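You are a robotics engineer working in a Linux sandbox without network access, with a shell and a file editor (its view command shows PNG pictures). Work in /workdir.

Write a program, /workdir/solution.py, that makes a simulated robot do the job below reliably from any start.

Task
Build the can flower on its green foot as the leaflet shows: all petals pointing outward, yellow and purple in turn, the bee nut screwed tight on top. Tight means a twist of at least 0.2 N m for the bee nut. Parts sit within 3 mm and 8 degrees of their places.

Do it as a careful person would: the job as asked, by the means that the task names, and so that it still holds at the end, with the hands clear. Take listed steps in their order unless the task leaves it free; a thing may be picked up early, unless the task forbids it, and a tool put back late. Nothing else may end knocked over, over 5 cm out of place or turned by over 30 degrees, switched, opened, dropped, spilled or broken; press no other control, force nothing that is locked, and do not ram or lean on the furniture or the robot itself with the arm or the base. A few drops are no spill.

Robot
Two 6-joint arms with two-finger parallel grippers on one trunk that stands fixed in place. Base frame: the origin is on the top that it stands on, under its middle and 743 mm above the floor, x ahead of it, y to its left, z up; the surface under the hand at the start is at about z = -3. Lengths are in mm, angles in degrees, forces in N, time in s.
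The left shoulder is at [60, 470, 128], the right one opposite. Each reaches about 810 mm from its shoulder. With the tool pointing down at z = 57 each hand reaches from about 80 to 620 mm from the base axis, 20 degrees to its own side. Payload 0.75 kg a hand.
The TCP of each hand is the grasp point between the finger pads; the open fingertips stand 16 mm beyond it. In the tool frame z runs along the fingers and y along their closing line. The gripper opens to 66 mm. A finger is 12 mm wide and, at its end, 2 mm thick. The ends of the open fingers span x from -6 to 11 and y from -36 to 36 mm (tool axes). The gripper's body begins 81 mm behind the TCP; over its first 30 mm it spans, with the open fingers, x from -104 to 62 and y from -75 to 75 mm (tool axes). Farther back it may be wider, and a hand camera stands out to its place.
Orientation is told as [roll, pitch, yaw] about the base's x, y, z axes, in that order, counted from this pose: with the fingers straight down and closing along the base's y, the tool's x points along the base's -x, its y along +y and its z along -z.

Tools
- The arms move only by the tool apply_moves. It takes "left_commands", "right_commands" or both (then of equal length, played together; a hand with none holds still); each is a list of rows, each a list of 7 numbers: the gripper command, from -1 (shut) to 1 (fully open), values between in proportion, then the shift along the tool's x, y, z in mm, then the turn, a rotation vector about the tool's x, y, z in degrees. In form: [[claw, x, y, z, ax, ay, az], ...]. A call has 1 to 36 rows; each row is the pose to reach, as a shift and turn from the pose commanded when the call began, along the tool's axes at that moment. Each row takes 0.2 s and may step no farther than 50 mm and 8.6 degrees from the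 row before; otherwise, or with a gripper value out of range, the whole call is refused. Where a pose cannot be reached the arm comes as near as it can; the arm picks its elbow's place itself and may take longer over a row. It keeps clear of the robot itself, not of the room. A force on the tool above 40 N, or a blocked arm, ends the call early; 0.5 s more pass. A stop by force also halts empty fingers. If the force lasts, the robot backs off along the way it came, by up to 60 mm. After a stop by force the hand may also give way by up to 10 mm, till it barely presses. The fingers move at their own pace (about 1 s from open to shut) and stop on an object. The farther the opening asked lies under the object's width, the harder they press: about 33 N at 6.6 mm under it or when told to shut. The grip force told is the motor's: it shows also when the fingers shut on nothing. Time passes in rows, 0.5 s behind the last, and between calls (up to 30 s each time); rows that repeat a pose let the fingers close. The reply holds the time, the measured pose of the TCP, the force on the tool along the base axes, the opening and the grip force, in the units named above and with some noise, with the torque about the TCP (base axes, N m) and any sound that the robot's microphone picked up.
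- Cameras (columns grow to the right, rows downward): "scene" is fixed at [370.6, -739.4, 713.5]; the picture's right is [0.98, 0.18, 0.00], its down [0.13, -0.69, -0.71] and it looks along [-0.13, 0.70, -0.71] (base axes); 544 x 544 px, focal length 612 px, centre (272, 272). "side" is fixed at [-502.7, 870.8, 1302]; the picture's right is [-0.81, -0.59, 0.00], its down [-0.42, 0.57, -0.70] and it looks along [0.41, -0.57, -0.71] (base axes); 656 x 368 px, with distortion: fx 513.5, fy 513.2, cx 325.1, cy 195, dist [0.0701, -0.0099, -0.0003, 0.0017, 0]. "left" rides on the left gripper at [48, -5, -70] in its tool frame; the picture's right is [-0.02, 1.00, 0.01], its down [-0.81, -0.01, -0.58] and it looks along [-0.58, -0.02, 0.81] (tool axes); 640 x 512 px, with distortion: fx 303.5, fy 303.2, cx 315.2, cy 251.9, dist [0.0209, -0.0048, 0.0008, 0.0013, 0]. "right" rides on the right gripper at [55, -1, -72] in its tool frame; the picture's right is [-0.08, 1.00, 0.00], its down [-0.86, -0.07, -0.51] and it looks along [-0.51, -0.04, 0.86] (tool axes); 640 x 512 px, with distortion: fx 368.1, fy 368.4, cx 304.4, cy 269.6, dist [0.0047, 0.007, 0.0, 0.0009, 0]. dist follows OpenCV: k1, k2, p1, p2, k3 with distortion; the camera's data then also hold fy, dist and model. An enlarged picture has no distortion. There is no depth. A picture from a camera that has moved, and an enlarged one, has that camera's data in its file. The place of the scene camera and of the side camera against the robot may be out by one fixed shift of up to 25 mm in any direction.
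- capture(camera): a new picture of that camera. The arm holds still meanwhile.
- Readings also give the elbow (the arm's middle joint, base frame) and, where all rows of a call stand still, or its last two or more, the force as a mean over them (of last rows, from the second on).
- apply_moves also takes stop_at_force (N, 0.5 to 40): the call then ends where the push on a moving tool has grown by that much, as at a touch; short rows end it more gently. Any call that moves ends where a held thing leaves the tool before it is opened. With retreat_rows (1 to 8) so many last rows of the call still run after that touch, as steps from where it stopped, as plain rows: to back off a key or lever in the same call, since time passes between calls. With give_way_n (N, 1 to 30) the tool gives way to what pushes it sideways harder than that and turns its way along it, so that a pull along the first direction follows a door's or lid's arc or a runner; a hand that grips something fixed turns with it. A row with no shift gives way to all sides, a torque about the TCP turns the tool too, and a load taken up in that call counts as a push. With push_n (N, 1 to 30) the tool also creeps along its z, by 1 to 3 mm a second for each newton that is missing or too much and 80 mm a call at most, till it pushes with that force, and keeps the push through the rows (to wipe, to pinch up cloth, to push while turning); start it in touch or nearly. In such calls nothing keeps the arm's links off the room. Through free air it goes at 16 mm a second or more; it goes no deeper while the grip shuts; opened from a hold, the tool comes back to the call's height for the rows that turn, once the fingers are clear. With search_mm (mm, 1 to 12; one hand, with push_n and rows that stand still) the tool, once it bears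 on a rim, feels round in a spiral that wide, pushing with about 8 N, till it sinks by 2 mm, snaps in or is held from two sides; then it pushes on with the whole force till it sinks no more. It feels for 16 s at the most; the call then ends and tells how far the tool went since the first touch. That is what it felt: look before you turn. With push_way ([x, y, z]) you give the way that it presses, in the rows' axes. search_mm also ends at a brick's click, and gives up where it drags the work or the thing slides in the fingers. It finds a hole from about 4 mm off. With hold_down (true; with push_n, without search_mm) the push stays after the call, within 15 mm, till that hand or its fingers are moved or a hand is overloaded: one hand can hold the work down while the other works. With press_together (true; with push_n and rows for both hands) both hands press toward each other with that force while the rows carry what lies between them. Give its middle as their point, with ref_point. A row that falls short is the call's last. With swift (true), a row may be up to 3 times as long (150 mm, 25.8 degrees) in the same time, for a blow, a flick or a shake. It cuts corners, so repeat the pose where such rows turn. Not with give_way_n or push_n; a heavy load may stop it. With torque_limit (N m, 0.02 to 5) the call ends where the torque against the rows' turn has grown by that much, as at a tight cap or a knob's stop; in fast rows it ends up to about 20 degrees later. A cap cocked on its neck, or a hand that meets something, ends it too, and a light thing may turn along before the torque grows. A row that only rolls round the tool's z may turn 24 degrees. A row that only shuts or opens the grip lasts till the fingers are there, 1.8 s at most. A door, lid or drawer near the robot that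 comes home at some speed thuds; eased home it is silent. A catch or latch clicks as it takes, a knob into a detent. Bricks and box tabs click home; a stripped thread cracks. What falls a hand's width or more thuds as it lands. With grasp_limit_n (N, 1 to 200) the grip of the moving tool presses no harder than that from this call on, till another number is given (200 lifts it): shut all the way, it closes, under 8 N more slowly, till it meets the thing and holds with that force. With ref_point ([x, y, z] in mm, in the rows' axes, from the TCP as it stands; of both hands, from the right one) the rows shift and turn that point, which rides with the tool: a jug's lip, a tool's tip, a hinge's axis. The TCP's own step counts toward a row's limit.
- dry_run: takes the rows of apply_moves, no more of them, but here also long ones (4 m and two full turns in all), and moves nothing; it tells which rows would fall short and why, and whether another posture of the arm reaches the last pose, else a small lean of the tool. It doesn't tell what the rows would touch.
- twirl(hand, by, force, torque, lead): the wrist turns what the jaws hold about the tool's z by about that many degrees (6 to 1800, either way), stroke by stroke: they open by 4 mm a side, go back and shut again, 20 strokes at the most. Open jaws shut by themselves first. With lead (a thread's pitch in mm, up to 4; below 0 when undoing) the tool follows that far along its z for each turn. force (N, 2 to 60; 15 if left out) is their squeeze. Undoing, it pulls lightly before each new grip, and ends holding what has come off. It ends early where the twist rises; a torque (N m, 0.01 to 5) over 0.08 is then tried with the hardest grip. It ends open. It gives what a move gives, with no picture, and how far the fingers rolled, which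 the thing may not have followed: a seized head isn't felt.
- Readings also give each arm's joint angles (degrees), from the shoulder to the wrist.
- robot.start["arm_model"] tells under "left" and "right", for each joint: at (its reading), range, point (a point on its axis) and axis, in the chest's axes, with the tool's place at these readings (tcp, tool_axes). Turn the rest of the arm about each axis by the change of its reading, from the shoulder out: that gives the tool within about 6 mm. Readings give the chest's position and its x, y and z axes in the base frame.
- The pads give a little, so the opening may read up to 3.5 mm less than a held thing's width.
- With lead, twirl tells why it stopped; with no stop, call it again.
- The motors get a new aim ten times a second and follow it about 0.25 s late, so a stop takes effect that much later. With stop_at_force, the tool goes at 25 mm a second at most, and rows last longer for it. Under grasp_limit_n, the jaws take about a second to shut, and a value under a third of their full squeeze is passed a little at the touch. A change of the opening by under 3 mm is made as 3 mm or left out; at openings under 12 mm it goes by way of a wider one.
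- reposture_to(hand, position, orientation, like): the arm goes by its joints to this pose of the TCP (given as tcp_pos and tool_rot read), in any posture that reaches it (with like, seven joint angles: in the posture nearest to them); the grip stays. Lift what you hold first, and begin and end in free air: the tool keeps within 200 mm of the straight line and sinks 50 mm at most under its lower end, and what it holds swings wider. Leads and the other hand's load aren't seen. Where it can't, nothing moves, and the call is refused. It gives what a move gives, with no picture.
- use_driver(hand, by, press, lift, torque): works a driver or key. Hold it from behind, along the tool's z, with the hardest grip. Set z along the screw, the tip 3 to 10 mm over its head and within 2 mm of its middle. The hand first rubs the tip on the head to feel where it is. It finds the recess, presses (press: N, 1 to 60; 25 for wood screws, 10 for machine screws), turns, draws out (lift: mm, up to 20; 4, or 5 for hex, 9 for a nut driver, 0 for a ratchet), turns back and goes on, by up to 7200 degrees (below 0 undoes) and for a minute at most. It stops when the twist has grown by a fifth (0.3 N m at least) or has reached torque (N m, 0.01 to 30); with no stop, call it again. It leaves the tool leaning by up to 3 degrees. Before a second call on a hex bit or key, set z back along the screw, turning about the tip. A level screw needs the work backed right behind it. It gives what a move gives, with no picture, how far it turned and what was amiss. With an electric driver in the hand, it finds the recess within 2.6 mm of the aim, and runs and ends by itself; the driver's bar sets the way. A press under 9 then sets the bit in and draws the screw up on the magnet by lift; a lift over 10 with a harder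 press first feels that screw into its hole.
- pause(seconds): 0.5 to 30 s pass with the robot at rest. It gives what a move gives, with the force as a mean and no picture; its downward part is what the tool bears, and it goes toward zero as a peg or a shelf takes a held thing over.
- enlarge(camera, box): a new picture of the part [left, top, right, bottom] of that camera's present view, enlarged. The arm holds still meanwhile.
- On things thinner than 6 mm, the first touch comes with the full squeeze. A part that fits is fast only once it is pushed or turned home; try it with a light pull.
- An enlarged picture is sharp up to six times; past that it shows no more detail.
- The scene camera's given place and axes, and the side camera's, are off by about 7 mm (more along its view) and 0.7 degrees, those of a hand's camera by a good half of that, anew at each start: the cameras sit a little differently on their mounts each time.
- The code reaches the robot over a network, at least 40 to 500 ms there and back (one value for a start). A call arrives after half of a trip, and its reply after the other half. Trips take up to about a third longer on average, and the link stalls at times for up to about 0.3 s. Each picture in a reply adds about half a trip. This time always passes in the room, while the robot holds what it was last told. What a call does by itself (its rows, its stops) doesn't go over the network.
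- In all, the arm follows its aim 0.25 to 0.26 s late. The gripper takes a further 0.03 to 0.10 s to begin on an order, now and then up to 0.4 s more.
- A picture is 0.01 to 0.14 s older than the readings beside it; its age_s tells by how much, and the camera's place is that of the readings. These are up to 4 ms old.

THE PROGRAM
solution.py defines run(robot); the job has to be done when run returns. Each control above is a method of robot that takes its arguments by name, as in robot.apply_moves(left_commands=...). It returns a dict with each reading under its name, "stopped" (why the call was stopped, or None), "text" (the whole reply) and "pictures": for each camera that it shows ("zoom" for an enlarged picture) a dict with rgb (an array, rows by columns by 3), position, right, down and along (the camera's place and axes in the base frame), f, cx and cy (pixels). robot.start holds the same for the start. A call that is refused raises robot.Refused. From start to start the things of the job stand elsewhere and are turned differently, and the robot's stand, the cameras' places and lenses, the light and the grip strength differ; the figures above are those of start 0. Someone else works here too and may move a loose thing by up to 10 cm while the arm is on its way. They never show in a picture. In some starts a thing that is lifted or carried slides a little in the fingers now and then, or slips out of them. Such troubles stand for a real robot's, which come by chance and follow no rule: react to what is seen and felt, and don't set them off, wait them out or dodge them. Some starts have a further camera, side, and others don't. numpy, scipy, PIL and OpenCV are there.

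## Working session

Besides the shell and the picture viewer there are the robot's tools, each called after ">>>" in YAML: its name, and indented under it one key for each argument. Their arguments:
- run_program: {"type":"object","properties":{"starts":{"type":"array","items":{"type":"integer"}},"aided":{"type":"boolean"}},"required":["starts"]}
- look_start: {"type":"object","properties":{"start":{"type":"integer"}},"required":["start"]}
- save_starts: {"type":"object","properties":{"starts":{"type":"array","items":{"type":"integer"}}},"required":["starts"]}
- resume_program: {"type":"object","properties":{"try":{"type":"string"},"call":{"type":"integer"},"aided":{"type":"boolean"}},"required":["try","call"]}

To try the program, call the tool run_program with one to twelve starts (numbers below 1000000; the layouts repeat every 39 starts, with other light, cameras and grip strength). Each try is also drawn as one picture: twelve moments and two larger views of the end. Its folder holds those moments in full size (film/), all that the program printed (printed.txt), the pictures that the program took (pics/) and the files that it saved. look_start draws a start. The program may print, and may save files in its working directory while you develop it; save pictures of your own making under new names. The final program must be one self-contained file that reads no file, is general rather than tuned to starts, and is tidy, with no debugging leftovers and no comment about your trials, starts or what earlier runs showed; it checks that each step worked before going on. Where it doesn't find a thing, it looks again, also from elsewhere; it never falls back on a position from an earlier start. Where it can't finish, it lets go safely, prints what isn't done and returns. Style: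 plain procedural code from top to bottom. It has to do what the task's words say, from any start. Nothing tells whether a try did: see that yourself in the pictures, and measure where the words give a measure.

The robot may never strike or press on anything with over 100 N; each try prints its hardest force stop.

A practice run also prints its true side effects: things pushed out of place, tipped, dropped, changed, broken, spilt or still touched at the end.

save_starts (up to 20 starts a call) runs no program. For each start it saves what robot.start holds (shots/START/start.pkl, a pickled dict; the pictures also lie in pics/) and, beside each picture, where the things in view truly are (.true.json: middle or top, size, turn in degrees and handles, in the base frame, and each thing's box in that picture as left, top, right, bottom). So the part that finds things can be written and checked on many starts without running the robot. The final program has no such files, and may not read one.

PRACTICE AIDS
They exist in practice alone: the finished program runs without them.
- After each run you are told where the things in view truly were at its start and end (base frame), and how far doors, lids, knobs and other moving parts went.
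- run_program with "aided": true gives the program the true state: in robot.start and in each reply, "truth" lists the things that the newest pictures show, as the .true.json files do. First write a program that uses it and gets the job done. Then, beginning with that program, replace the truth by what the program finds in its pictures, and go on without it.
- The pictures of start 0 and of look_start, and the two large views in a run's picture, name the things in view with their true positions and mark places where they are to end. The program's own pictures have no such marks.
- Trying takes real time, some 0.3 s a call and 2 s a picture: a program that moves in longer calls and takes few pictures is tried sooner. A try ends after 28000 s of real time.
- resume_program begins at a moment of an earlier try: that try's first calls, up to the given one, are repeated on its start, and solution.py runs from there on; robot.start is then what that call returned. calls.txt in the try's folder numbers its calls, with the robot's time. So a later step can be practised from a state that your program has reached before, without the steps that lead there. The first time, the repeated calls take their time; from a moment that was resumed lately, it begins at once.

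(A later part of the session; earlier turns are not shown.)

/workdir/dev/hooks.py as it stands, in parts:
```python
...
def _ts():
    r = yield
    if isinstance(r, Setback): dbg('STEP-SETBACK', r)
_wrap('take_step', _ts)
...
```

>>> run_program:
  starts: [71,72,73,74,75,76,77,78,80,82,84,85]

```text
start 71: the program ran to its end; ended at 1266 s after 970 calls; force stops 0; side effects: none; picture: runs/053_start71/film.png
truly, at the start (base frame, mm): flower foot middle [97.0, 103.0, 69.0], turned -177.0 degrees; long stem bead middle [14.0, -87.0, 6.0], turned -61.0 degrees; pair of leaves middle [426.0, 103.0, 1.0], turned -93.0 degrees; long stem bead middle [179.0, 122.0, 6.0], turned -147.0 degrees; large slotted disc middle [328.0, -95.0, 6.0], turned 110.0 degrees; spacer bead middle [177.0, -80.0, 2.0], turned 28.0 degrees; small slotted disc middle [260.0, 148.0, 6.0], turned -110.0 degrees; domed bead middle [299.0, 33.0, 1.0], turned 178.0 degrees; large petal middle [347.0, -18.0, -3.0], turned -7.0 degrees; large petal middle [98.0, -187.0, -3.0], turned 61.0 degrees; large petal middle [419.0, -138.0, -3.0], turned -1.0 degrees; large petal middle [524.0, -335.0, -3.0], turned -7.0 degrees; large petal middle [138.0, -299.0, -3.0], turned -151.0 degrees; large petal middle [220.0, 36.0, -3.0], turned 74.0 degrees; small petal middle [393.0, 184.0, 6.0], turned -41.0 degrees; small petal middle [81.0, 224.0, 6.0], turned 116.0 degrees
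truly, at the end (base frame, mm): flower foot middle [107.0, 105.0, 69.0], turned 165.0 degrees; long stem bead middle [107.0, 105.0, 56.0], turned -87.0 degrees; pair of leaves middle [107.0, 105.0, 40.0], turned 165.0 degrees; long stem bead middle [107.0, 104.0, 23.0], turned 153.0 degrees; large slotted disc middle [107.0, 105.0, 77.0], turned -13.0 degrees; spacer bead middle [107.0, 105.0, 94.0], turned 15.0 degrees; small slotted disc middle [107.0, 105.0, 111.0], turned -166.0 degrees; domed bead middle [107.0, 105.0, 128.0], turned 142.0 degrees; large petal middle [49.0, 118.0, 80.0], turned 166.0 degrees; large petal middle [66.0, 62.0, 80.0], turned -134.0 degrees; large petal middle [148.0, 149.0, 80.0], turned 48.0 degrees; large petal middle [90.0, 162.0, 80.0], turned 107.0 degrees; large petal middle [124.0, 48.0, 80.0], turned -73.0 degrees; large petal middle [165.0, 92.0, 80.0], turned -12.0 degrees; small petal middle [151.0, 116.0, 112.0], turned 14.0 degrees; small petal middle [75.0, 137.0, 112.0], turned 134.0 degrees
The flower is built; the wrist read 0.47 N m at the nut.
{'calls': 970, 'pics': 345} 2166 108

start 72: the program ran to its end; ended at 1142 s after 907 calls; force stops 0; side effects: none; picture: runs/053_start72/film.png
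truly, at the start (base frame, mm): flower foot middle [304.0, -20.0, 68.0], turned -90.0 degrees; long stem bead middle [470.0, -23.0, 7.0], turned -23.0 degrees; pair of leaves middle [410.0, -29.0, 2.0], turned 113.0 degrees; long stem bead middle [391.0, 72.0, 7.0], turned -120.0 degrees; large slotted disc middle [136.0, 242.0, 7.0], turned 92.0 degrees; spacer bead middle [215.0, 83.0, 3.0], turned 173.0 degrees; small slotted disc middle [373.0, -172.0, 7.0], turned 40.0 degrees; domed bead middle [424.0, 131.0, 2.0], turned 83.0 degrees; large petal middle [215.0, -181.0, -1.0], turned 79.0 degrees; large petal middle [506.0, -323.0, -1.0], turned -144.0 degrees; large petal middle [130.0, -161.0, -1.0], turned 94.0 degrees; large petal middle [324.0, -396.0, -1.0], turned -96.0 degrees; large petal middle [161.0, -64.0, -1.0], turned 100.0 degrees; large petal middle [180.0, -350.0, -1.0], turned -120.0 degrees; small petal middle [285.0, 149.0, 7.0], turned 12.0 degrees; small petal middle [137.0, 106.0, 7.0], turned -123.0 degrees
truly, at the end (base frame, mm): flower foot middle [303.0, -16.0, 68.0], turned -101.0 degrees; long stem bead middle [303.0, -16.0, 55.0], turned 3.0 degrees; pair of leaves middle [302.0, -16.0, 39.0], turned 22.0 degrees; long stem bead middle [303.0, -16.0, 24.0], turned -35.0 degrees; large slotted disc middle [302.0, -16.0, 76.0], turned 143.0 degrees; spacer bead middle [303.0, -16.0, 92.0], turned 174.0 degrees; small slotted disc middle [303.0, -16.0, 109.0], turned 113.0 degrees; domed bead middle [303.0, -16.0, 125.0], turned 107.0 degrees; large petal middle [349.0, -50.0, 78.0], turned -37.0 degrees; large petal middle [295.0, -73.0, 78.0], turned -97.0 degrees; large petal middle [309.0, 42.0, 78.0], turned 84.0 degrees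; large petal middle [356.0, 7.0, 78.0], turned 23.0 degrees; large petal middle [250.0, -40.0, 78.0], turned -155.0 degrees; large petal middle [256.0, 18.0, 78.0], turned 144.0 degrees; small petal middle [259.0, -10.0, 110.0], turned 170.0 degrees; small petal middle [346.0, -22.0, 110.0], turned -7.0 degrees
The flower is built; the wrist read 0.41 N m at the nut.
{'calls': 907, 'pics': 333} 1975 104

start 73: the program ran to its end; ended at 1144 s after 949 calls; force stops 0; side effects: none; picture: runs/053_start73/film.png
truly, at the start (base frame, mm): flower foot middle [245.0, -44.0, 72.0], turned 28.0 degrees; long stem bead middle [386.0, 313.0, 9.0], turned -170.0 degrees; pair of leaves middle [376.0, -135.0, 5.0], turned -82.0 degrees; long stem bead middle [416.0, 142.0, 9.0], turned 98.0 degrees; large slotted disc middle [453.0, -168.0, 9.0], turned -125.0 degrees; spacer bead middle [247.0, -125.0, 5.0], turned -57.0 degrees; small slotted disc middle [357.0, 90.0, 9.0], turned -107.0 degrees; domed bead middle [269.0, 111.0, 5.0], turned 147.0 degrees; large petal middle [231.0, -415.0, 1.0], turned -37.0 degrees; large petal middle [89.0, -171.0, 1.0], turned -142.0 degrees; large petal middle [456.0, -319.0, 1.0], turned 4.0 degrees; large petal middle [423.0, -2.0, 1.0], turned -172.0 degrees; large petal middle [116.0, -87.0, 1.0], turned -31.0 degrees; large petal middle [581.0, -337.0, 1.0], turned 58.0 degrees; small petal middle [192.0, 90.0, 9.0], turned 3.0 degrees; small petal middle [340.0, -8.0, 9.0], turned -88.0 degrees
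truly, at the end (base frame, mm): flower foot middle [246.0, -45.0, 72.0], turned 26.0 degrees; long stem bead middle [246.0, -45.0, 59.0], turned 174.0 degrees; pair of leaves middle [246.0, -45.0, 43.0], turned 177.0 degrees; long stem bead middle [246.0, -45.0, 27.0], turned 11.0 degrees; large slotted disc middle [246.0, -45.0, 81.0], turned 178.0 degrees; spacer bead middle [246.0, -45.0, 98.0], turned -54.0 degrees; small slotted disc middle [245.0, -45.0, 115.0], turned 26.0 degrees; domed bead middle [246.0, -45.0, 132.0], turned 156.0 degrees; large petal middle [278.0, 6.0, 84.0], turned 58.0 degrees; large petal middle [218.0, 9.0, 84.0], turned 118.0 degrees; large petal middle [186.0, -43.0, 84.0], turned 178.0 degrees; large petal middle [306.0, -47.0, 84.0], turned -3.0 degrees; large petal middle [273.0, -98.0, 84.0], turned -63.0 degrees; large petal middle [214.0, -95.0, 84.0], turned -122.0 degrees; small petal middle [242.0, -90.0, 116.0], turned -94.0 degrees; small petal middle [248.0, 1.0, 116.0], turned 86.0 degrees
The flower is built; the wrist read 0.43 N m at the nut.
{'calls': 949, 'pics': 355} 1938 112

start 74: the program ran to its end; ended at 1032 s after 893 calls; force stops 0; side effects: none; picture: runs/053_start74/film.png
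truly, at the start (base frame, mm): flower foot middle [337.0, 33.0, 65.0], turned -68.0 degrees; long stem bead middle [347.0, 189.0, 1.0], turned -160.0 degrees; pair of leaves middle [509.0, 26.0, -3.0], turned 90.0 degrees; long stem bead middle [181.0, -67.0, 1.0], turned 75.0 degrees; large slotted disc middle [442.0, 145.0, 1.0], turned -105.0 degrees; spacer bead middle [522.0, 181.0, -3.0], turned 51.0 degrees; small slotted disc middle [393.0, -107.0, 1.0], turned -91.0 degrees; domed bead middle [231.0, 76.0, -3.0], turned 116.0 degrees; large petal middle [274.0, -145.0, -7.0], turned 66.0 degrees; large petal middle [487.0, -129.0, -7.0], turned -82.0 degrees; large petal middle [170.0, -159.0, -7.0], turned 56.0 degrees; large petal middle [438.0, -289.0, 10.0], turned -86.0 degrees; large petal middle [155.0, 70.0, -7.0], turned 142.0 degrees; large petal middle [480.0, -286.0, 10.0], turned -86.0 degrees; small petal middle [264.0, 185.0, 1.0], turned -10.0 degrees; small petal middle [365.0, 355.0, 1.0], turned -159.0 degrees
truly, at the end (base frame, mm): flower foot middle [341.0, 33.0, 65.0], turned -73.0 degrees; long stem bead middle [341.0, 33.0, 19.0], turned 49.0 degrees; pair of leaves middle [341.0, 33.0, 36.0], turned 40.0 degrees; long stem bead middle [341.0, 33.0, 52.0], turned 19.0 degrees; large slotted disc middle [341.0, 33.0, 74.0], turned -80.0 degrees; spacer bead middle [341.0, 33.0, 91.0], turned 40.0 degrees; small slotted disc middle [341.0, 33.0, 109.0], turned -106.0 degrees; domed bead middle [341.0, 33.0, 125.0], turned 106.0 degrees; large petal middle [387.0, 72.0, 77.0], turned 40.0 degrees; large petal middle [330.0, 93.0, 77.0], turned 100.0 degrees; large petal middle [352.0, -27.0, 77.0], turned -80.0 degrees; large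 petal middle [398.0, 13.0, 77.0], turned -20.0 degrees; large petal middle [284.0, 54.0, 77.0], turned 159.0 degrees; large petal middle [295.0, -6.0, 77.0], turned -139.0 degrees; small petal middle [354.0, 78.0, 110.0], turned 74.0 degrees; small petal middle [296.0, 22.0, 110.0], turned -167.0 degrees
The flower is built; the wrist read 0.43 N m at the nut.
{'calls': 893, 'pics': 344} 1840 114

start 75: the program ran to its end; ended at 1153 s after 1024 calls; force stops 0; side effects: none; picture: runs/053_start75/film.png
truly, at the start (base frame, mm): flower foot middle [311.0, -9.0, 71.0], turned -88.0 degrees; long stem bead middle [153.0, -139.0, 10.0], turned 107.0 degrees; pair of leaves middle [455.0, 3.0, 5.0], turned 80.0 degrees; long stem bead middle [340.0, -209.0, 10.0], turned -177.0 degrees; large slotted disc middle [164.0, 119.0, 10.0], turned -177.0 degrees; spacer bead middle [91.0, -111.0, 6.0], turned 164.0 degrees; small slotted disc middle [125.0, -41.0, 10.0], turned -103.0 degrees; domed bead middle [328.0, -163.0, 5.0], turned 119.0 degrees; large petal middle [397.0, -170.0, 1.0], turned -108.0 degrees; large petal middle [386.0, -328.0, 1.0], turned 166.0 degrees; large petal middle [173.0, -339.0, 1.0], turned -97.0 degrees; large petal middle [261.0, -115.0, 1.0], turned -94.0 degrees; large petal middle [296.0, -279.0, 18.0], turned -94.0 degrees; large petal middle [479.0, -400.0, 1.0], turned -73.0 degrees; small petal middle [495.0, 203.0, 9.0], turned -84.0 degrees; small petal middle [410.0, 85.0, 9.0], turned 9.0 degrees
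truly, at the end (base frame, mm): flower foot middle [308.0, -6.0, 71.0], turned -112.0 degrees; long stem bead middle [308.0, -6.0, 58.0], turned 121.0 degrees; pair of leaves middle [308.0, -6.0, 42.0], turned 8.0 degrees; long stem bead middle [308.0, -7.0, 26.0], turned -135.0 degrees; large slotted disc middle [308.0, -7.0, 79.0], turned -112.0 degrees; spacer bead middle [308.0, -6.0, 96.0], turned 165.0 degrees; small slotted disc middle [308.0, -6.0, 112.0], turned -22.0 degrees; domed bead middle [309.0, -6.0, 128.0], turned 107.0 degrees; large petal middle [344.0, -53.0, 81.0], turned -52.0 degrees; large petal middle [272.0, 39.0, 81.0], turned 128.0 degrees; large petal middle [330.0, 47.0, 81.0], turned 68.0 degrees; large petal middle [286.0, -61.0, 81.0], turned -112.0 degrees; large petal middle [251.0, -14.0, 81.0], turned -172.0 degrees; large petal middle [366.0, 1.0, 81.0], turned 8.0 degrees; small petal middle [350.0, -23.0, 113.0], turned -22.0 degrees; small petal middle [343.0, 21.0, 113.0], turned 38.0 degrees
The flower is built; the wrist read 0.49 N m at the nut.
{'calls': 1024, 'pics': 443} 2037 155

start 76: the program ran to its end; ended at 1250 s after 925 calls; force stops 0; side effects: none; picture: runs/053_start76/film.png
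truly, at the start (base frame, mm): flower foot middle [294.0, -9.0, 69.0], turned -111.0 degrees; long stem bead middle [449.0, -27.0, 6.0], turned 25.0 degrees; pair of leaves middle [250.0, 131.0, 1.0], turned 96.0 degrees; long stem bead middle [131.0, -7.0, 6.0], turned 141.0 degrees; large slotted disc middle [365.0, -139.0, 6.0], turned -178.0 degrees; spacer bead middle [299.0, 364.0, 2.0], turned 156.0 degrees; small slotted disc middle [139.0, 175.0, 6.0], turned -7.0 degrees; domed bead middle [393.0, -9.0, 1.0], turned -84.0 degrees; large petal middle [164.0, -137.0, -2.0], turned 126.0 degrees; large petal middle [591.0, -282.0, -2.0], turned -148.0 degrees; large petal middle [314.0, -255.0, 15.0], turned -83.0 degrees; large petal middle [446.0, -295.0, -2.0], turned -97.0 degrees; large petal middle [355.0, -250.0, 15.0], turned -83.0 degrees; large petal middle [285.0, -146.0, -2.0], turned 39.0 degrees; small petal middle [169.0, 81.0, 6.0], turned -109.0 degrees; small petal middle [422.0, 338.0, 6.0], turned 169.0 degrees
truly, at the end (base frame, mm): flower foot middle [294.0, -9.0, 69.0], turned -113.0 degrees; long stem bead middle [294.0, -9.0, 23.0], turned 41.0 degrees; pair of leaves middle [294.0, -9.0, 40.0], turned 1.0 degrees; long stem bead middle [294.0, -9.0, 56.0], turned -82.0 degrees; large slotted disc middle [294.0, -9.0, 77.0], turned -180.0 degrees; spacer bead middle [294.0, -9.0, 94.0], turned 170.0 degrees; small slotted disc middle [294.0, -9.0, 112.0], turned 151.0 degrees; domed bead middle [294.0, -9.0, 128.0], turned -94.0 degrees; large petal middle [324.0, 43.0, 80.0], turned 61.0 degrees; large petal middle [354.0, -8.0, 80.0], turned 1.0 degrees; large petal middle [324.0, -61.0, 80.0], turned -61.0 degrees; large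 petal middle [264.0, -61.0, 80.0], turned -120.0 degrees; large petal middle [235.0, -9.0, 80.0], turned -180.0 degrees; large petal middle [264.0, 42.0, 80.0], turned 120.0 degrees; small petal middle [254.0, 13.0, 112.0], turned 151.0 degrees; small petal middle [332.0, 14.0, 112.0], turned 31.0 degrees
The flower is built; the wrist read 0.46 N m at the nut.
{'calls': 925, 'pics': 345} 2048 130

start 77: the program ran to its end; ended at 1396 s after 1206 calls; force stops 0; side effects: none; picture: runs/053_start77/film.png
truly, at the start (base frame, mm): flower foot middle [343.0, 281.0, 65.0], turned -94.0 degrees; long stem bead middle [130.0, 248.0, 4.0], turned -104.0 degrees; pair of leaves middle [224.0, 311.0, -1.0], turned -102.0 degrees; long stem bead middle [286.0, 438.0, 4.0], turned 155.0 degrees; large slotted disc middle [337.0, 158.0, 4.0], turned -100.0 degrees; spacer bead middle [423.0, 606.0, 0.0], turned 132.0 degrees; small slotted disc middle [434.0, 412.0, 4.0], turned -93.0 degrees; domed bead middle [439.0, 338.0, -1.0], turned 138.0 degrees; large petal middle [488.0, -110.0, -4.0], turned -85.0 degrees; large petal middle [295.0, -66.0, -4.0], turned -154.0 degrees; large petal middle [159.0, 52.0, -4.0], turned 152.0 degrees; large petal middle [444.0, 157.0, -4.0], turned -108.0 degrees; large petal middle [434.0, 35.0, -4.0], turned -140.0 degrees; large petal middle [570.0, -13.0, -4.0], turned -22.0 degrees; small petal middle [245.0, 479.0, 4.0], turned -96.0 degrees; small petal middle [481.0, 647.0, 4.0], turned 102.0 degrees
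truly, at the end (base frame, mm): flower foot middle [347.0, 280.0, 65.0], turned -105.0 degrees; long stem bead middle [347.0, 281.0, 53.0], turned -109.0 degrees; pair of leaves middle [347.0, 281.0, 37.0], turned 167.0 degrees; long stem bead middle [347.0, 280.0, 21.0], turned 130.0 degrees; large slotted disc middle [347.0, 281.0, 73.0], turned -133.0 degrees; spacer bead middle [347.0, 280.0, 90.0], turned 124.0 degrees; small slotted disc middle [347.0, 280.0, 107.0], turned -101.0 degrees; domed bead middle [347.0, 280.0, 123.0], turned 114.0 degrees; large petal middle [364.0, 225.0, 76.0], turned -73.0 degrees; large petal middle [404.0, 267.0, 76.0], turned -13.0 degrees; large petal middle [387.0, 323.0, 76.0], turned 47.0 degrees; large petal middle [330.0, 337.0, 76.0], turned 107.0 degrees; large petal middle [291.0, 294.0, 76.0], turned 167.0 degrees; large petal middle [308.0, 238.0, 76.0], turned -133.0 degrees; small petal middle [314.0, 310.0, 108.0], turned 138.0 degrees; small petal middle [306.0, 266.0, 108.0], turned -161.0 degrees
The flower is built; the wrist read 0.42 N m at the nut.
{'calls': 1206, 'pics': 523} 2305 218

start 78: the program ran to its end; ended at 1354 s after 959 calls; force stops 0; side effects: none; picture: runs/053_start78/film.png
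truly, at the start (base frame, mm): flower foot middle [148.0, 49.0, 71.0], turned 98.0 degrees; long stem bead middle [232.0, 20.0, 8.0], turned -172.0 degrees; pair of leaves middle [407.0, -26.0, 3.0], turned 6.0 degrees; long stem bead middle [179.0, 148.0, 8.0], turned 109.0 degrees; large slotted disc middle [338.0, -226.0, 8.0], turned -75.0 degrees; spacer bead middle [240.0, -131.0, 4.0], turned -59.0 degrees; small slotted disc middle [414.0, 65.0, 8.0], turned -76.0 degrees; domed bead middle [465.0, -366.0, 3.0], turned 26.0 degrees; large petal middle [342.0, -102.0, -1.0], turned -27.0 degrees; large petal middle [289.0, -3.0, -1.0], turned -7.0 degrees; large petal middle [198.0, -361.0, 7.0], turned 141.0 degrees; large petal middle [138.0, -101.0, -1.0], turned 26.0 degrees; large petal middle [109.0, -231.0, -1.0], turned 157.0 degrees; large petal middle [422.0, -216.0, -1.0], turned -163.0 degrees; small petal middle [417.0, 208.0, 7.0], turned -133.0 degrees; small petal middle [417.0, -123.0, 7.0], turned -94.0 degrees
truly, at the end (base frame, mm): flower foot middle [149.0, 49.0, 71.0], turned 96.0 degrees; long stem bead middle [149.0, 50.0, 25.0], turned -177.0 degrees; pair of leaves middle [149.0, 50.0, 42.0], turned -4.0 degrees; long stem bead middle [149.0, 49.0, 58.0], turned 79.0 degrees; large slotted disc middle [149.0, 49.0, 80.0], turned 118.0 degrees; spacer bead middle [149.0, 49.0, 97.0], turned -62.0 degrees; small slotted disc middle [149.0, 49.0, 114.0], turned 147.0 degrees; domed bead middle [149.0, 49.0, 131.0], turned 28.0 degrees; large petal middle [209.0, 47.0, 82.0], turned -1.0 degrees; large petal middle [180.0, 101.0, 82.0], turned 61.0 degrees; large petal middle [118.0, -2.0, 82.0], turned -122.0 degrees; large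 petal middle [89.0, 51.0, 82.0], turned 178.0 degrees; large petal middle [121.0, 102.0, 82.0], turned 117.0 degrees; large petal middle [178.0, -4.0, 82.0], turned -62.0 degrees; small petal middle [190.0, 70.0, 115.0], turned 27.0 degrees; small petal middle [188.0, 24.0, 115.0], turned -33.0 degrees
The flower is built; the wrist read 0.53 N m at the nut.
{'calls': 959, 'pics': 358} 2156 112

start 80: the program ran to its end; ended at 1363 s after 977 calls; force stops 0; side effects: none; picture: runs/053_start80/film.png
truly, at the start (base frame, mm): flower foot middle [290.0, 106.0, 71.0], turned -97.0 degrees; long stem bead middle [244.0, 237.0, 9.0], turned 161.0 degrees; pair of leaves middle [148.0, 63.0, 4.0], turned 73.0 degrees; long stem bead middle [95.0, -81.0, 9.0], turned 13.0 degrees; large slotted disc middle [448.0, 211.0, 9.0], turned 76.0 degrees; spacer bead middle [70.0, 59.0, 5.0], turned 8.0 degrees; small slotted disc middle [332.0, -87.0, 9.0], turned -86.0 degrees; domed bead middle [366.0, -7.0, 4.0], turned 169.0 degrees; large petal middle [398.0, 122.0, 0.0], turned -79.0 degrees; large petal middle [499.0, -232.0, 0.0], turned -90.0 degrees; large petal middle [206.0, -176.0, 0.0], turned 156.0 degrees; large petal middle [162.0, -281.0, 0.0], turned -128.0 degrees; large petal middle [328.0, -245.0, 0.0], turned -102.0 degrees; large petal middle [401.0, -76.0, 12.0], turned 103.0 degrees; small petal middle [397.0, 436.0, 9.0], turned 78.0 degrees; small petal middle [196.0, 253.0, 9.0], turned 113.0 degrees
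truly, at the end (base frame, mm): flower foot middle [289.0, 106.0, 71.0], turned -110.0 degrees; long stem bead middle [288.0, 106.0, 26.0], turned 134.0 degrees; pair of leaves middle [288.0, 106.0, 42.0], turned -13.0 degrees; long stem bead middle [289.0, 106.0, 58.0], turned -3.0 degrees; large slotted disc middle [289.0, 106.0, 79.0], turned 46.0 degrees; spacer bead middle [289.0, 106.0, 96.0], turned -9.0 degrees; small slotted disc middle [289.0, 106.0, 113.0], turned -100.0 degrees; domed bead middle [288.0, 106.0, 129.0], turned 152.0 degrees; large petal middle [330.0, 149.0, 82.0], turned 46.0 degrees; large petal middle [249.0, 63.0, 82.0], turned -131.0 degrees; large petal middle [232.0, 119.0, 82.0], turned 169.0 degrees; large petal middle [272.0, 163.0, 82.0], turned 106.0 degrees; large petal middle [304.0, 50.0, 82.0], turned -77.0 degrees; large petal middle [346.0, 93.0, 82.0], turned -12.0 degrees; small petal middle [255.0, 135.0, 114.0], turned 137.0 degrees; small petal middle [282.0, 62.0, 114.0], turned -98.0 degrees
The flower is built; the wrist read 0.42 N m at the nut.
{'calls': 977, 'pics': 345} 2113 119

start 82: the program ran to its end; ended at 1466 s after 955 calls; force stops 0; side effects: none; picture: runs/053_start82/film.png
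truly, at the start (base frame, mm): flower foot middle [298.0, 56.0, 66.0], turned -12.0 degrees; long stem bead middle [92.0, 205.0, 2.0], turned 80.0 degrees; pair of leaves middle [285.0, 401.0, -3.0], turned -170.0 degrees; long stem bead middle [464.0, 40.0, 2.0], turned -17.0 degrees; large slotted disc middle [336.0, -73.0, 2.0], turned -89.0 degrees; spacer bead middle [204.0, -250.0, -2.0], turned 158.0 degrees; small slotted disc middle [363.0, 195.0, 2.0], turned -118.0 degrees; domed bead middle [407.0, 18.0, -3.0], turned -109.0 degrees; large petal middle [221.0, -316.0, -7.0], turned -124.0 degrees; large petal middle [385.0, -209.0, 11.0], turned -85.0 degrees; large petal middle [197.0, -53.0, -7.0], turned -167.0 degrees; large petal middle [460.0, -46.0, -7.0], turned -176.0 degrees; large petal middle [170.0, 106.0, -7.0], turned -42.0 degrees; large petal middle [501.0, -222.0, -7.0], turned -172.0 degrees; small petal middle [119.0, 304.0, 2.0], turned -130.0 degrees; small petal middle [377.0, 125.0, 2.0], turned -11.0 degrees
truly, at the end (base frame, mm): flower foot middle [298.0, 56.0, 66.0], turned -13.0 degrees; long stem bead middle [298.0, 56.0, 53.0], turned 30.0 degrees; pair of leaves middle [298.0, 56.0, 36.0], turned 179.0 degrees; long stem bead middle [298.0, 56.0, 20.0], turned 24.0 degrees; large slotted disc middle [298.0, 56.0, 74.0], turned -4.0 degrees; small slotted disc middle [298.0, 56.0, 109.0], turned 26.0 degrees; domed bead middle [298.0, 56.0, 126.0], turned 142.0 degrees; large petal middle [324.0, 2.0, 77.0], turned -64.0 degrees; large petal middle [358.0, 51.0, 77.0], turned -4.0 degrees; large petal middle [332.0, 107.0, 77.0], turned 57.0 degrees; large petal middle [264.0, 6.0, 77.0], turned -124.0 degrees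; large petal middle [238.0, 61.0, 77.0], turned 176.0 degrees; large petal middle [272.0, 111.0, 77.0], turned 116.0 degrees; small petal middle [256.0, 36.0, 110.0], turned -155.0 degrees; small petal middle [260.0, 82.0, 110.0], turned 146.0 degrees; small petal middle [300.0, 102.0, 110.0], turned 88.0 degrees
The flower is built; the wrist read 0.4 N m at the nut.
{'calls': 955, 'pics': 363} 2322 119

start 84: the program ran to its end; ended at 1218 s after 1043 calls; force stops 0; side effects: none; picture: runs/053_start84/film.png
truly, at the start (base frame, mm): flower foot middle [304.0, 9.0, 74.0], turned -112.0 degrees; long stem bead middle [109.0, -17.0, 9.0], turned 39.0 degrees; pair of leaves middle [456.0, 68.0, 4.0], turned -97.0 degrees; long stem bead middle [213.0, -306.0, 9.0], turned 5.0 degrees; large slotted disc middle [312.0, 326.0, 9.0], turned -101.0 degrees; spacer bead middle [247.0, 78.0, 5.0], turned -174.0 degrees; small slotted disc middle [376.0, -158.0, 9.0], turned 142.0 degrees; domed bead middle [451.0, 169.0, 4.0], turned 156.0 degrees; large petal middle [133.0, -230.0, 0.0], turned 61.0 degrees; large petal middle [161.0, 72.0, 0.0], turned 120.0 degrees; large petal middle [249.0, -315.0, 8.0], turned -68.0 degrees; large petal middle [225.0, -88.0, 0.0], turned 85.0 degrees; large petal middle [300.0, -258.0, 18.0], turned -93.0 degrees; large petal middle [402.0, -308.0, 0.0], turned -14.0 degrees; small petal middle [605.0, 213.0, 9.0], turned 44.0 degrees; small petal middle [385.0, 20.0, 9.0], turned 75.0 degrees
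truly, at the end (base frame, mm): flower foot middle [303.0, 10.0, 74.0], turned -132.0 degrees; long stem bead middle [303.0, 10.0, 27.0], turned 14.0 degrees; pair of leaves middle [303.0, 10.0, 44.0], turned -172.0 degrees; long stem bead middle [303.0, 10.0, 61.0], turned 141.0 degrees; large slotted disc middle [303.0, 10.0, 83.0], turned -174.0 degrees; spacer bead middle [303.0, 10.0, 101.0], turned 169.0 degrees; small slotted disc middle [303.0, 10.0, 119.0], turned 156.0 degrees; domed bead middle [303.0, 10.0, 135.0], turned 131.0 degrees; large petal middle [278.0, -46.0, 86.0], turned -113.0 degrees; large petal middle [242.0, 3.0, 86.0], turned -173.0 degrees; large petal middle [364.0, 18.0, 86.0], turned 8.0 degrees; large petal middle [328.0, 67.0, 86.0], turned 66.0 degrees; large petal middle [267.0, 60.0, 86.0], turned 126.0 degrees; large petal middle [339.0, -40.0, 86.0], turned -54.0 degrees; small petal middle [297.0, 57.0, 119.0], turned 99.0 degrees; small petal middle [308.0, -37.0, 119.0], turned -84.0 degrees
The flower is built; the wrist read 0.48 N m at the nut.
{'calls': 1043, 'pics': 368} 2077 129

start 85: the program ran to its end; ended at 1213 s after 1014 calls; force stops 0; side effects: none; picture: runs/053_start85/film.png
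truly, at the start (base frame, mm): flower foot middle [319.0, -38.0, 73.0], turned -111.0 degrees; long stem bead middle [227.0, -4.0, 9.0], turned -7.0 degrees; pair of leaves middle [435.0, -185.0, 4.0], turned 43.0 degrees; long stem bead middle [371.0, -285.0, 9.0], turned 18.0 degrees; large slotted disc middle [310.0, -150.0, 9.0], turned 118.0 degrees; spacer bead middle [449.0, 17.0, 5.0], turned 179.0 degrees; small slotted disc middle [172.0, 167.0, 9.0], turned -87.0 degrees; domed bead middle [407.0, 9.0, 4.0], turned 3.0 degrees; large petal middle [528.0, -302.0, 0.0], turned -58.0 degrees; large petal middle [126.0, -185.0, 0.0], turned -16.0 degrees; large petal middle [167.0, -270.0, 0.0], turned -156.0 degrees; large petal middle [395.0, -290.0, 17.0], turned -101.0 degrees; large petal middle [328.0, -374.0, 0.0], turned -69.0 degrees; large petal middle [436.0, 86.0, 0.0], turned 155.0 degrees; small petal middle [209.0, -72.0, 8.0], turned 132.0 degrees; small petal middle [334.0, 80.0, 8.0], turned -112.0 degrees
truly, at the end (base frame, mm): flower foot middle [312.0, -16.0, 73.0], turned -146.0 degrees; long stem bead middle [312.0, -16.0, 26.0], turned 60.0 degrees; pair of leaves middle [312.0, -17.0, 43.0], turned -38.0 degrees; long stem bead middle [312.0, -16.0, 60.0], turned -99.0 degrees; large slotted disc middle [312.0, -16.0, 81.0], turned 81.0 degrees; spacer bead middle [312.0, -17.0, 99.0], turned 139.0 degrees; small slotted disc middle [312.0, -17.0, 117.0], turned -70.0 degrees; domed bead middle [312.0, -16.0, 134.0], turned -142.0 degrees; large petal middle [360.0, -54.0, 84.0], turned -39.0 degrees; large petal middle [303.0, -76.0, 84.0], turned -99.0 degrees; large petal middle [255.0, -39.0, 84.0], turned -158.0 degrees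; large petal middle [264.0, 22.0, 84.0], turned 142.0 degrees; large petal middle [320.0, 44.0, 84.0], turned 83.0 degrees; large petal middle [368.0, 7.0, 84.0], turned 22.0 degrees; small petal middle [358.0, -25.0, 118.0], turned -10.0 degrees; small petal middle [281.0, -52.0, 118.0], turned -131.0 degrees
The flower is built; the wrist read 0.51 N m at the nut.
{'calls': 1014, 'pics': 365} 2014 133
```

```bash
cd /workdir; for d in runs/053_*; do echo -n "== ${d#*start}: "; grep "SETBACK\|ERROR\|SOUND\|^.*SEARCH" $d/dbg.txt | grep -v "did not go in" | sed 's/STEP-SETBACK//; s/ the / /g; s/ [0-9]*s p/p/' | cut -c1-70 | tr '\n' ' ' | cut -c1-700; echo; done
```

```text
== 71: [954p337]  flower has been moved 

== 72: [233p156]  arm does not settle [290p171]  large disc has slid in fingers [638p270]  small petal has slid in fingers [777p305]  stopped in row 5 (right hand): held thing left tool; comman [779p305]  bee has slipped out of fingers [787p311] SEARCH ('bee', 'brass') None calls 8 

== 73: 
== 74: 
== 75: [1008p435]  flower has been moved 

== 76: [582p254]  small petal is not where it was [601p268] SEARCH ('small petal', 'teal') None calls 19 

== 77: [551p360]  large petal has missed its slot [563p364]  large petal has missed its slot 

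== 78: [766p315]  dome is not where it was [778p325] SEARCH ('dome', 'orange') None calls 12 

== 80: [435p202]  large petal has slid in fingers [544p233]  spacer is not where it was [550p237] SEARCH ('spacer', 'white') None calls 6 [747p288]  small petal has slid in fingers [858p316]  bee is not held well [860p316]  bee has slipped out of fingers [870p324] SEARCH ('bee', 'brass') None calls 10 

== 82: [399p221]  large petal has slid in fingers 

== 84: [393p196]  stopped in row 4 (left hand): held thing left tool; command [395p196]  large disc has slipped out of fingers [411p210] SEARCH ('large disc', 'wood') None calls 16 [878p329]  small petal has slid in fingers [1027p360]  flower has been moved 

== 85: [205p174]  flower has been moved [439p218]  arm does not settle [998p357]  flower has been moved 
```

```bash
cd /workdir; cat src/60_survey.py; sed -n '59,195p' src/65_looking.py
```

```text
# ---------------------------------------------------------------- looking over the table, and calibrating

SURVEY = np.array([[75, -40, 130, -5, 35, -160], [65, 10, 65, -30, 80, -150], [60, -15, 95, -25, 110, -85],
                   [45, 30, 35, 25, 105, 130], [30, -10, 105, 10, 40, 120], [-25, -40, 120, 35, 115, 45],
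                   [20, -5, 90, -40, 95, -65], [15, -40, 120, -30, 65, -155]], float)
SURVEYS = [[(hand, np.clip(joints + change, LOWEST, HIGHEST)) for hand, joints in itertools.product(HANDS, SURVEY)]
           for change in (0, [12, -4, 0, 0, 0, 40], [-12, -4, 0, 0, 0, -40])]
PATCH_AREAS = {"foot": (2500, 11000), "bead": (130, 650), "leaves": (200, 2300), "large disc": (2200, 7500),
               "small disc": (1600, 5500), "large petal": (20, 2600), "small petal": (20, 1800),
               "dome": (250, 1000), "bee": (50, 1000)}


def same_part(a, b, reach):
    if (a["kind"], a["colour"]) != (b["kind"], b["colour"]) or norm(middle_of(a) - middle_of(b)) > reach:
        return False
    return norm(six_of(inv(a["pose"]) @ twisted_like(b["kind"], b["pose"], a["pose"]))[3:]) < 22


def twisted_like(kind, pose, model):
    """Of the poses that look the same as this one, the one that is turned most like the model."""
    relative, period = pose[:3, :3].T @ model[:3, :3], SHAPES[kind]["period"]
    twist = np.degrees(np.arctan2(relative[1, 0] - relative[0, 1], relative[0, 0] + relative[1, 1]))
    return pose @ turn("z", twist - wrap(twist, period) if period else twist)


def leeway(hand):
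    """How far off, in mm, this hand's camera may still place a thing."""
    views = {sighting["joints"].round().tobytes() for sighting in WORLD["sightings"] if sighting["hand"] == hand}
    return (50, 40, 22, 12)[min(len(views), 3)]


def refind(picture, part):
    """Looks for a known part at or near its place."""
    kind, colour, rest = part["kind"], part["colour"], shift(z=-WORLD["table"]) @ part["pose"]
    twists = (0,) if not SHAPES[kind]["period"] else (0, -5, 5)
    poses = likely_poses(picture, kind, colour_mask(picture, colour), middle_of(part),
                         [turn("z", twist) @ rest for twist in twists], 1)
    sighting = best_fit(picture, kind, colour, poses + [part["pose"]], part)
    return sighting if sighting and same_part(part, sighting, max(15, leeway(picture["hand"]))) else None


def recognise(picture, kind, colour, patch, thorough, part=None, level=0.0):
    """The sighting of a part that makes this patch and lies at this height over the table, if there is one."""
    place = on_level(picture, outline_of(patch), level + 10).mean(0)
    rests = shift(z=level) @ ways_to_lie(kind, thorough)
    poses = likely_poses(picture, kind, patch, place, rests, 8 if thorough else 4)
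    doubt, least = leeway(picture["hand"]), 0.4 if WORLD["surveyed"] else 0.55
    sighting = best_fit(picture, kind, colour, poses, part, slack=(doubt * 0.7, 10.0))
    if not sighting or any(same_part(built, sighting, 12) for built in parts_that_are("built")):
        return None
    doubt += 14 * (WORLD["surveyed"] and sighting["score"] > 0.78)
    return sighting if sighting["shown"] > least and abs(lowest_point(sighting) - level - 5) < doubt else None


def lowest_point(part):
    return moved(part["pose"], SHAPES[part["kind"]]["hull"])[:, 2].min() - WORLD["table"]


def parts_in(picture, outline, thorough=False):
    """Sightings of the parts within an outline on the table."""
    region, place = covered(picture, [outline]), outline.mean(0)
    per_mm = picture["focal"] / moved(inv(camera_of(picture)), place)[2]
    known = parts_that_are("loose", "built")
    found = [refind(picture, part) for part in known
             if part["state"] == "loose" and norm((middle_of(part) - place)[:2]) < spread(outline) + 10]
    found = [sighting for sighting in found if sighting]
    for kind, colour in wanted() if WORLD["surveyed"] else KIT:
        free = ~grown(parts_mask(picture, found + known * WORLD["surveyed"]), 5)
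        if kind == "spacer":
            places = patches(region & free, 250 * per_mm ** 2)[:1] if not found else []
        else:
            least, most = np.array(PATCH_AREAS[kind]) * per_mm ** 2
            places = [patch for patch in patches(~grown(~grown(colour_mask(picture, colour), 3), 3) & free, least)
                      if patch.sum() < most and region[patch].mean() > 0.4][:2]
        for patch in places:
            sighting = recognise(picture, kind, colour, patch, False)
            sighting = sighting or thorough and recognise(picture, kind, colour, patch, True)
            if sighting and all(norm(middle_of(sighting) - middle_of(earlier)) > 8 for earlier in found):
                found.append(sighting)
    return found


def wanted():
    """The kinds and colours of which parts are still missing."""
    have = [(part["kind"], part["colour"]) for part in WORLD["parts"] if part["state"] != "lost"]
    return [sort for sort, count in KIT.items() if have.count(sort) < count]


def sighted_pose(sighting, scale=None):
    local = sighting["local"]
    return camera_of(sighting) @ frame(local[:3, :3], local[:3, 3] * (scale or WORLD["scale"]) / sighting["scale"])


def group_sightings():
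    """Makes a part of each group of sightings that agree."""
    WORLD["parts"] = []
    for sighting in sorted(WORLD["sightings"], key=lambda sighting: -sighting["score"]):
        sighting["pose"] = sighted_pose(sighting)
        near = [part for part in WORLD["parts"] if same_part(
            part, sighting, 8 + max(leeway(sighting["hand"]), leeway(part["sightings"][0]["hand"])))]
        if near:
            min(near, key=lambda part: norm(middle_of(part) - middle_of(sighting)))["sightings"].append(sighting)
        else:
            WORLD["parts"].append(new_part(sighting))


def new_part(sighting):
    return dict(kind=sighting["kind"], colour=sighting["colour"], pose=sighting["pose"], state="loose",
                sightings=[sighting], failed=[], setbacks=0, removals=0, slot=None, effort=0.0, rise=0.0, twist=0.0, checked=0)


def resting_errors(kind, pose, table):
    """How far a part that stands upright is from standing level on the table, in units of what is usual."""
    rest = SHAPES[kind]["rests"]["on its tab" if kind == "small petal" else "upright"]
    if angle_between(pose[2, :3], rest[2, :3]) > 12:
        return np.zeros(3)
    usual = [1.0, 1.5, 0.5] if "petal" in kind else [0.1, 0.1, 0.2]
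    return np.r_[np.degrees(pose[2, :2] - rest[2, :2]), pose[2, 3] - rest[2, 3] - table] / usual


def sighting_weights(sighting):
    local, radius = sighting["local"], SHAPES[sighting["kind"]]["radius"]
    ray = local[:3, 3] @ local[:3, :3] * (0.001 + 0.06 / radius)
    floor = np.diag([0.2, 0.2, 0.2, 0.2, 0.2, 0.15 if SHAPES[sighting["kind"]]["period"] else 1000]) ** 2
    floor[:3, :3] += np.outer(ray, ray)
    return np.linalg.cholesky(inv(sighting["doubt"] + floor)).T


def fingertip_shape():
    """The edges round the tips of the open fingers, in the tool frame."""
    edges = []
    for side in (-1, 1):
        rim = FINGERTIP + [0, side * FULL_GAP / 2, 0] + np.array(
            [[-7.5, 0.56 * side, -8], [-5.1, 0, 0], [5.1, 0, 0], [8.05, 0.56 * side, -8]])
        edges += [edge_samples(np.linspace(a, b, 12)[2:-2], unit(b - a), UP, -UP, True) for a, b in zip(rim, rim[1:])]
    return dict(edges=np.vstack(edges), planes=[], middle=FINGERTIP, radius=35.0)


def sight_fingers(picture):
    """Finds how a camera sits on its hand from where it sees the open fingertips."""
    arm = ARMS[picture["hand"]]
    for depth in (-8, 0, 8):
        sighting = dict(pose=camera_of(picture) @ shift(z=depth) @ inv(arm["told_mount"]))
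        for reach in (9, 1):
            sighting = fit_pose(picture, "fingertips", sighting["pose"], reach=reach, slack=(6.0, 0.01))
        if sighting["score"] > max(arm["finger_score"], 0.7):
            arm.update(finger_score=sighting["score"], sighted_mount=inv(sighting["local"]))


def apply_calibration(values):
    for hand, (offsets, slip) in zip(HANDS, values[:24].reshape(2, 2, 6)):
        ARMS[hand].update(offsets=offsets, mount=nudge(slip) @ ARMS[hand]["sighted_mount"])
    WORLD["table"] = values[24]


def calibration_errors(values, changes):
    """For each part, how far its sightings are from its pose, and its pose from resting on the table."""
    apply_calibration(values)
    errors = []
    for part, change in zip(WORLD["parts"], changes):
        pose = part["pose"] @ nudge(change)
        rows = [np.r_[resting_errors(part["kind"], pose, values[24]), 0, 0, 0]]
        for sighting in part["sightings"]:
            seen = sighted_pose(sighting, values[25] / 100)
            rows.append(sighting["weights"] @ six_of(inv(seen) @ twisted_like(part["kind"], pose, seen)))
        errors += rows
    return np.array(errors)


def calibrate(rounds=2):
    """Solves for the joints' offsets, the cameras' mounts, the table's height, the parts' size and their poses."""
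    usual = np.r_[np.zeros(24), -4, 96.5]
    slips = [0.15 if ARMS[hand]["finger_score"] else 4.0 for hand in HANDS]
    spreads = np.r_[np.ravel([[2, 1, 1, 4, 2, 4, slip, slip, slip, 0.4, 0.4, 0.4] for slip in slips]), 6, 3]
    values = WORLD.get("calibration", usual)
    group_sightings()
    parts = WORLD["parts"]
    owners = np.repeat(range(len(parts)), [1 + len(part["sightings"]) for part in parts])
    still = np.zeros((len(parts), 6))
    for tolerance in np.geomspace(40, 3, rounds) if parts else ():
        errors = calibration_errors(values, still)
        slopes = np.zeros((len(errors), 6, 26 + still.size))
        for i, step in enumerate(np.eye(26) / 100):
            slopes[:, :, i] = (calibration_errors(values + step, still) - errors) * 100
        for i, step in enumerate(np.eye(6) / 100):
            slopes[range(len(errors)), :, 26 + 6 * owners + i] = (calibration_errors(values, still + step) - errors) * 100
        stiffness = np.r_[spreads, np.full(still.size, 100)] ** -2.0
        step = np.zeros(len(stiffness))
        for width in np.geomspace(5 * tolerance, 3, 4):
            weights = 1 / np.hypot(1, norm(errors + slopes @ step, axis=1) / width)
            rows, rest = (slopes * weights[:, None, None]).reshape(-1, len(step)), (errors * weights[:, None]).ravel()
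            step = np.linalg.solve(rows.T @ rows + np.diag(stiffness),
                                   stiffness * np.r_[usual - values, still.ravel()] - rows.T @ rest)
        values = values + step[:26]
        for part, change in zip(parts, step[26:].reshape(-1, 6)):
            part["pose"] = part["pose"] @ nudge(change)
    WORLD["calibration"] = values
    apply_calibration(values)
    build_shapes(values[25] / 100)


def known_at(outline):
    """The known part that fills this outline, if there is one."""
    for part in parts_that_are("loose", "built"):
        if cKDTree(part_cloud(part)[:, :2]).query(outline[:, :2])[0].max() < (6 if WORLD["surveyed"] else 22):
            return part
    return None


def look_round(hand, thorough=False):
    """Takes a wide picture and a close one of each thing in it that is new or helps to calibrate."""
    wide = take_picture(hand)
    learn_cast(wide)
    outlines = []
    for outline in spots_in(wide):
        if all(norm(outline.mean(0) - earlier.mean(0)) > 0.75 * spread(earlier) for earlier in outlines):
            outlines.append(outline)
    eye = camera_of(wide)[:3, 3]
    outlines = [(outline, known_at(outline)) for outline in outlines if norm(outline.mean(0) - eye) < 560]
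    new = [outline for outline, part in outlines if not part
           and (thorough or sum(norm(outline.mean(0) - place) < 15 for place in WORLD["blanks"]) < 2)]
    known = sorted(((outline, part) for outline, part in outlines if part and not WORLD["surveyed"]),
                   key=lambda pair: 12 * len(pair[1]["sightings"]) - min(SHAPES[pair[1]["kind"]]["radius"], 45))
    sightings = []
    for outline in new + [outline for outline, _ in known[:5]]:
        found = parts_in(zoom_on(hand, outline, 14 if spread(outline) > 14 else 45), outline, thorough)
        sightings += [sighting for sighting in found if not any(same_part(sighting, seen, 8) for seen in sightings)]
        if not found:
            WORLD["blanks"].append(outline.mean(0))
    return wide, sightings


def survey_from(hand, joints, views):
    if clearances(hand, [pose_at(hand, joints)], obstacles())[0] > 9:
        travel(hand, joints)
        wide, sightings = look_round(hand, thorough=len(views) >= len(SURVEYS[0]))
        views.append(wide)
        sight_fingers(wide)
        WORLD["sightings"] += [dict(sighting, weights=sighting_weights(sighting)) for sighting in sightings]
        if sightings:
            calibrate()


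def evidence(sightings):
    """How strongly sightings speak for a part; more than 1 will do."""
    return sum(((sighting["score"] - 0.5) / 0.18) ** 2 for sighting in sightings)


def survey():
    """Looks over the table with both hands till all parts are found, and calibrates the arms on them."""
    views = []
    for looks in SURVEYS:
        for hand, joints in looks:
            attempt(survey_from, hand, joints, views)
        calibrate(rounds=3)
        ranked = sorted(WORLD["parts"], key=lambda part: -evidence(part["sightings"]))
        ranked = [part for part in ranked if -6 < lowest_point(part) < 25 and evidence(part["sightings"]) > 1]
        WORLD["parts"] = [part for sort, count in KIT.items()
                          for part in [part for part in ranked if sort == (part["kind"], part["colour"])][:count]]
        map_table(views)
        if not wanted():
            break
    WORLD["surveyed"] = True


def draw_in(hand):
    """Folds an arm and parks it, before anything is known of the table."""
    start = read_joints(hand)
    folded = np.r_[start[0], PARKED[1:]]
    follow(hand, swing_path(hand, start, folded) + swing_path(hand, folded, PARKED), swift=True)


def begin(robot):
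    set_up_arms(robot)
    WORLD.clear()
    WORLD.update(table=-4.0, parts=[], sightings=[], blanks=[], missed=[], sought=[], fixed=robot_cloud(), surveyed=False)
    build_shapes(0.965)
    SHAPES["fingertips"] = fingertip_shape()
    for hand in HANDS:
        attempt(draw_in, hand)


def take_in(sighting):
    """Books a sighting: of a known part, or of a missing one. That takes more evidence where it was missed before."""
    kind, colour = sighting["kind"], sighting["colour"]
    for part in parts_that_are("loose"):
        if same_part(part, sighting, 12):
            part["pose"] = levelled(kind, sighting["pose"])
            return
    misses = sum(same_part(missed, sighting, 12) for missed in WORLD["missed"])
    if (kind, colour) in wanted() and evidence([sighting]) > 1 + 0.7 * misses:
        lost = [part for part in parts_that_are("lost", kind=kind) if part["colour"] == colour]
        if not lost:
            WORLD["parts"].append(new_part(sighting))
        (lost or WORLD["parts"])[-1].update(state="loose", pose=levelled(kind, sighting["pose"]), setbacks=0)


def levelled(kind, pose):
    """A round part that is seen nearly upright stands upright."""
    return aligned(pose, UP) if "petal" not in kind and pose[2, 2] > 0.995 else pose


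def stray_outlines(wide, kind, colour):
    """The outlines of the likeliest patches of a colour that no known part accounts for, each cut to a part's size."""
    known = parts_mask(wide, [part for part in parts_that_are("loose", "built") if part["colour"] == colour])
    radius, ranked = SHAPES[kind]["radius"], []
    for patch in patches(~grown(~grown(colour_mask(wide, colour), 2), 2) & ~grown(known | finger_mask(wide), 4), 30):
        per_mm = wide["focal"] / moved(inv(camera_of(wide)), on_level(wide, outline_of(patch).mean(0), 10))[0, 2]
        middle = cv2.minMaxLoc(cv2.GaussianBlur(np.float32(patch), (0, 0), radius * per_mm / 2))[3]
        core = patch & (cv2.circle(np.zeros(patch.shape), middle, int(radius * per_mm), 1, -1) > 0)
        ground = WORLD["heights"].flat[norm(GRID - on_level(wide, middle, 10)[0, :2], axis=2).argmin()]
        if core.any() and per_mm > 0.6 and (ground < 30 or norm((on_level(wide, middle, 100) - rod_top())[0, :2]) < 100):
            ranked.append((abs(np.log(patch.sum() / (1.5 * radius * per_mm) ** 2)), outline_of(core)))
    return [outline for _, outline in sorted(ranked, key=lambda pair: pair[0])[:4]]


def look_for(hand, wide, kind, colour):
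    """The best sighting, if any, of a part that has fallen against something, onto the flower or under it."""
    ledges = [part["pose"][2, 3] - WORLD["table"] + 6 for part in parts_that_are("built")
              if part["kind"] in ("foot", "leaves", *PETAL_OF)]
    sightings = []
    for outline in stray_outlines(wide, kind, colour):
        levels = [level for level in ledges if norm((on_level(wide, outline, level).mean(0) - rod_top())[:2]) < 125]
        points = on_level(wide, outline, 10)
        close = zoom_on(hand, points, max(12, 2 * (SHAPES[kind]["radius"] - spread(points))))
        paint = colour_mask(close, colour) & covered(close, [points])
        for level, thorough in itertools.product([0.0] + levels, (False, True)) if paint.any() else ():
            sightings.append(recognise(close, kind, colour, paint, thorough, level=level))
    return sorted(filter(None, sightings), key=lambda sighting: sighting["score"])[-1:]


def search_from(hand, joints, sort):
    if sort in wanted() and clearances(hand, [pose_at(hand, joints)], obstacles())[0] > 9:
        travel(hand, joints)
        if ARMS[hand]["gap"] < FULL_GAP:
            set_gap(hand, FULL_GAP)
        wide, sightings = look_round(hand, thorough=True)
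        clear = any((sighting["kind"], sighting["colour"]) == sort and sighting["score"] > 0.8 for sighting in sightings)
        if parts_that_are("built") and not clear:
            sightings += look_for(hand, wide, *sort)
        for sighting in sorted(sightings, key=lambda sighting: -sighting["score"]):
            take_in(sighting)


def search(sort):
    """Looks for the missing parts of a kind and colour: where they were last seen, under the flower, then all over.

    A part that was let go in its place, and is found nowhere else, is taken to be hidden there.
    """
    kind, looks = sort[0], []
    lost = [part for part in parts_that_are("lost", kind=kind) if part["colour"] == sort[1]]
    WORLD["missed"][:0] = map(dict, lost)
    places = [middle_of(part) for part in WORLD["missed"] if (part["kind"], part["colour"]) == sort][:3]
    for place in places:
        hands = sorted(HANDS, key=lambda hand: norm(tool_pose(hand)[:3, 3] - place))
        looks += [(hand, joints) for hand in hands for joints in overviews(hand, place)]
    if places and parts_that_are("built"):
        for place, hand in itertools.product((places[0], rod_top()), HANDS):
            looks += [(hand, joints) for joints in overviews(hand, place, (50, 60), (-65, 0, 65))]
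        if norm((places[0] - rod_top())[:2]) < 160:
            attempt(look_at_flower, nearer_hand(), over_flower(nearer_hand()), anchor())
    for hand, joints in itertools.chain(looks, *SURVEYS):
        attempt(search_from, hand, joints, sort)
    for part in lost:
        if part["state"] == "lost" and "seat" in part:
            print(f"A {kind} could not be checked.")
            part.update(state="built", pose=part.pop("seat"), checked=np.inf)
    if sort in wanted():
        WORLD["sought"].append(sort)
        raise Setback(f"a {kind} is not found")


def swing_of_petals(picture, disc):
    """By how much the petals of a disc have swung round the rod, as their colours tell it."""
    swings, load, back = np.arange(-60, 60), ARMS[picture["hand"]]["load"], inv(camera_of(picture))
    held = [dict(load, pose=pose_at(picture["hand"], picture["joints"]) @ inv(load["grasp"]))] if load else []
    free, match = ~parts_mask(picture, held) & ~finger_mask(picture), -np.abs(swings) / 200
    for petal in parts_that_are("built", kind=PETAL_OF[disc["kind"]]):
        shape, paint = SHAPES[petal["kind"]], (colour_mask(picture, petal["colour"]) - 0.6) * free
        points = moved(inv(disc["pose"]) @ slot_pose(disc, petal["slot"]), shape["skin"][shape["painted"], :3])
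        for i, swing in enumerate(swings):
            spots = pixels(picture, moved(back @ disc["pose"] @ turn("z", swing), points))
            match[i] += np.mean(values_at(paint, spots) * inside(picture, spots))
    return swings[match.argmax()]


def slot_match(picture, disc, twists):
    """For each twist of a disc, how clearly the picture shows the edges of its empty slots: from 0 to 1."""
    follow_anchor(disc)
    local = inv(camera_of(picture)) @ disc["pose"]
    edges = seen_edges(picture, disc["kind"], disc["pose"], screens_in(picture, middle_of(disc), disc))[0]
    slots = edges[edges[:, 8] + edges[:, 11] > 1.99]
    if len(slots) < 14:
        return np.zeros(len(twists))
    strengths = np.array([contrasts(picture, *drawn_edges(picture, local @ turn("z", twist), slots), 1.5)[1].max(1)
                          for twist in twists])
    return (strengths / (strengths + 4)).mean(1)


def turn_to_slots(picture, disc):
    """Finds how a disc on the rod is turned: by its empty slots, if need be after a rough guess by its petals.

    Tells whether it is sure of that.
    """
    kind, seen = disc["kind"], disc["pose"]
    planted, swing = len(parts_that_are("built", kind=PETAL_OF[kind])), swing_of_petals(picture, disc)
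    twists = np.linspace(-1, 1, 81) * (12 if planted else 30)
    for guess in (swing, 0):
        disc["pose"] = seen @ turn("z", guess)
        if planted == 6:
            return True
        pose = disc["pose"] @ turn("z", twists[slot_match(picture, disc, twists).argmax()])
        disc["pose"] = fit_pose(picture, kind, pose, screens_in(picture, middle_of(disc), disc), 0.5, (1.0, 2.0))["pose"]
        if slot_match(picture, disc, [0])[0] > 0.6:
            return True
    disc["pose"] = seen
    follow_anchor(disc)
    return False
```

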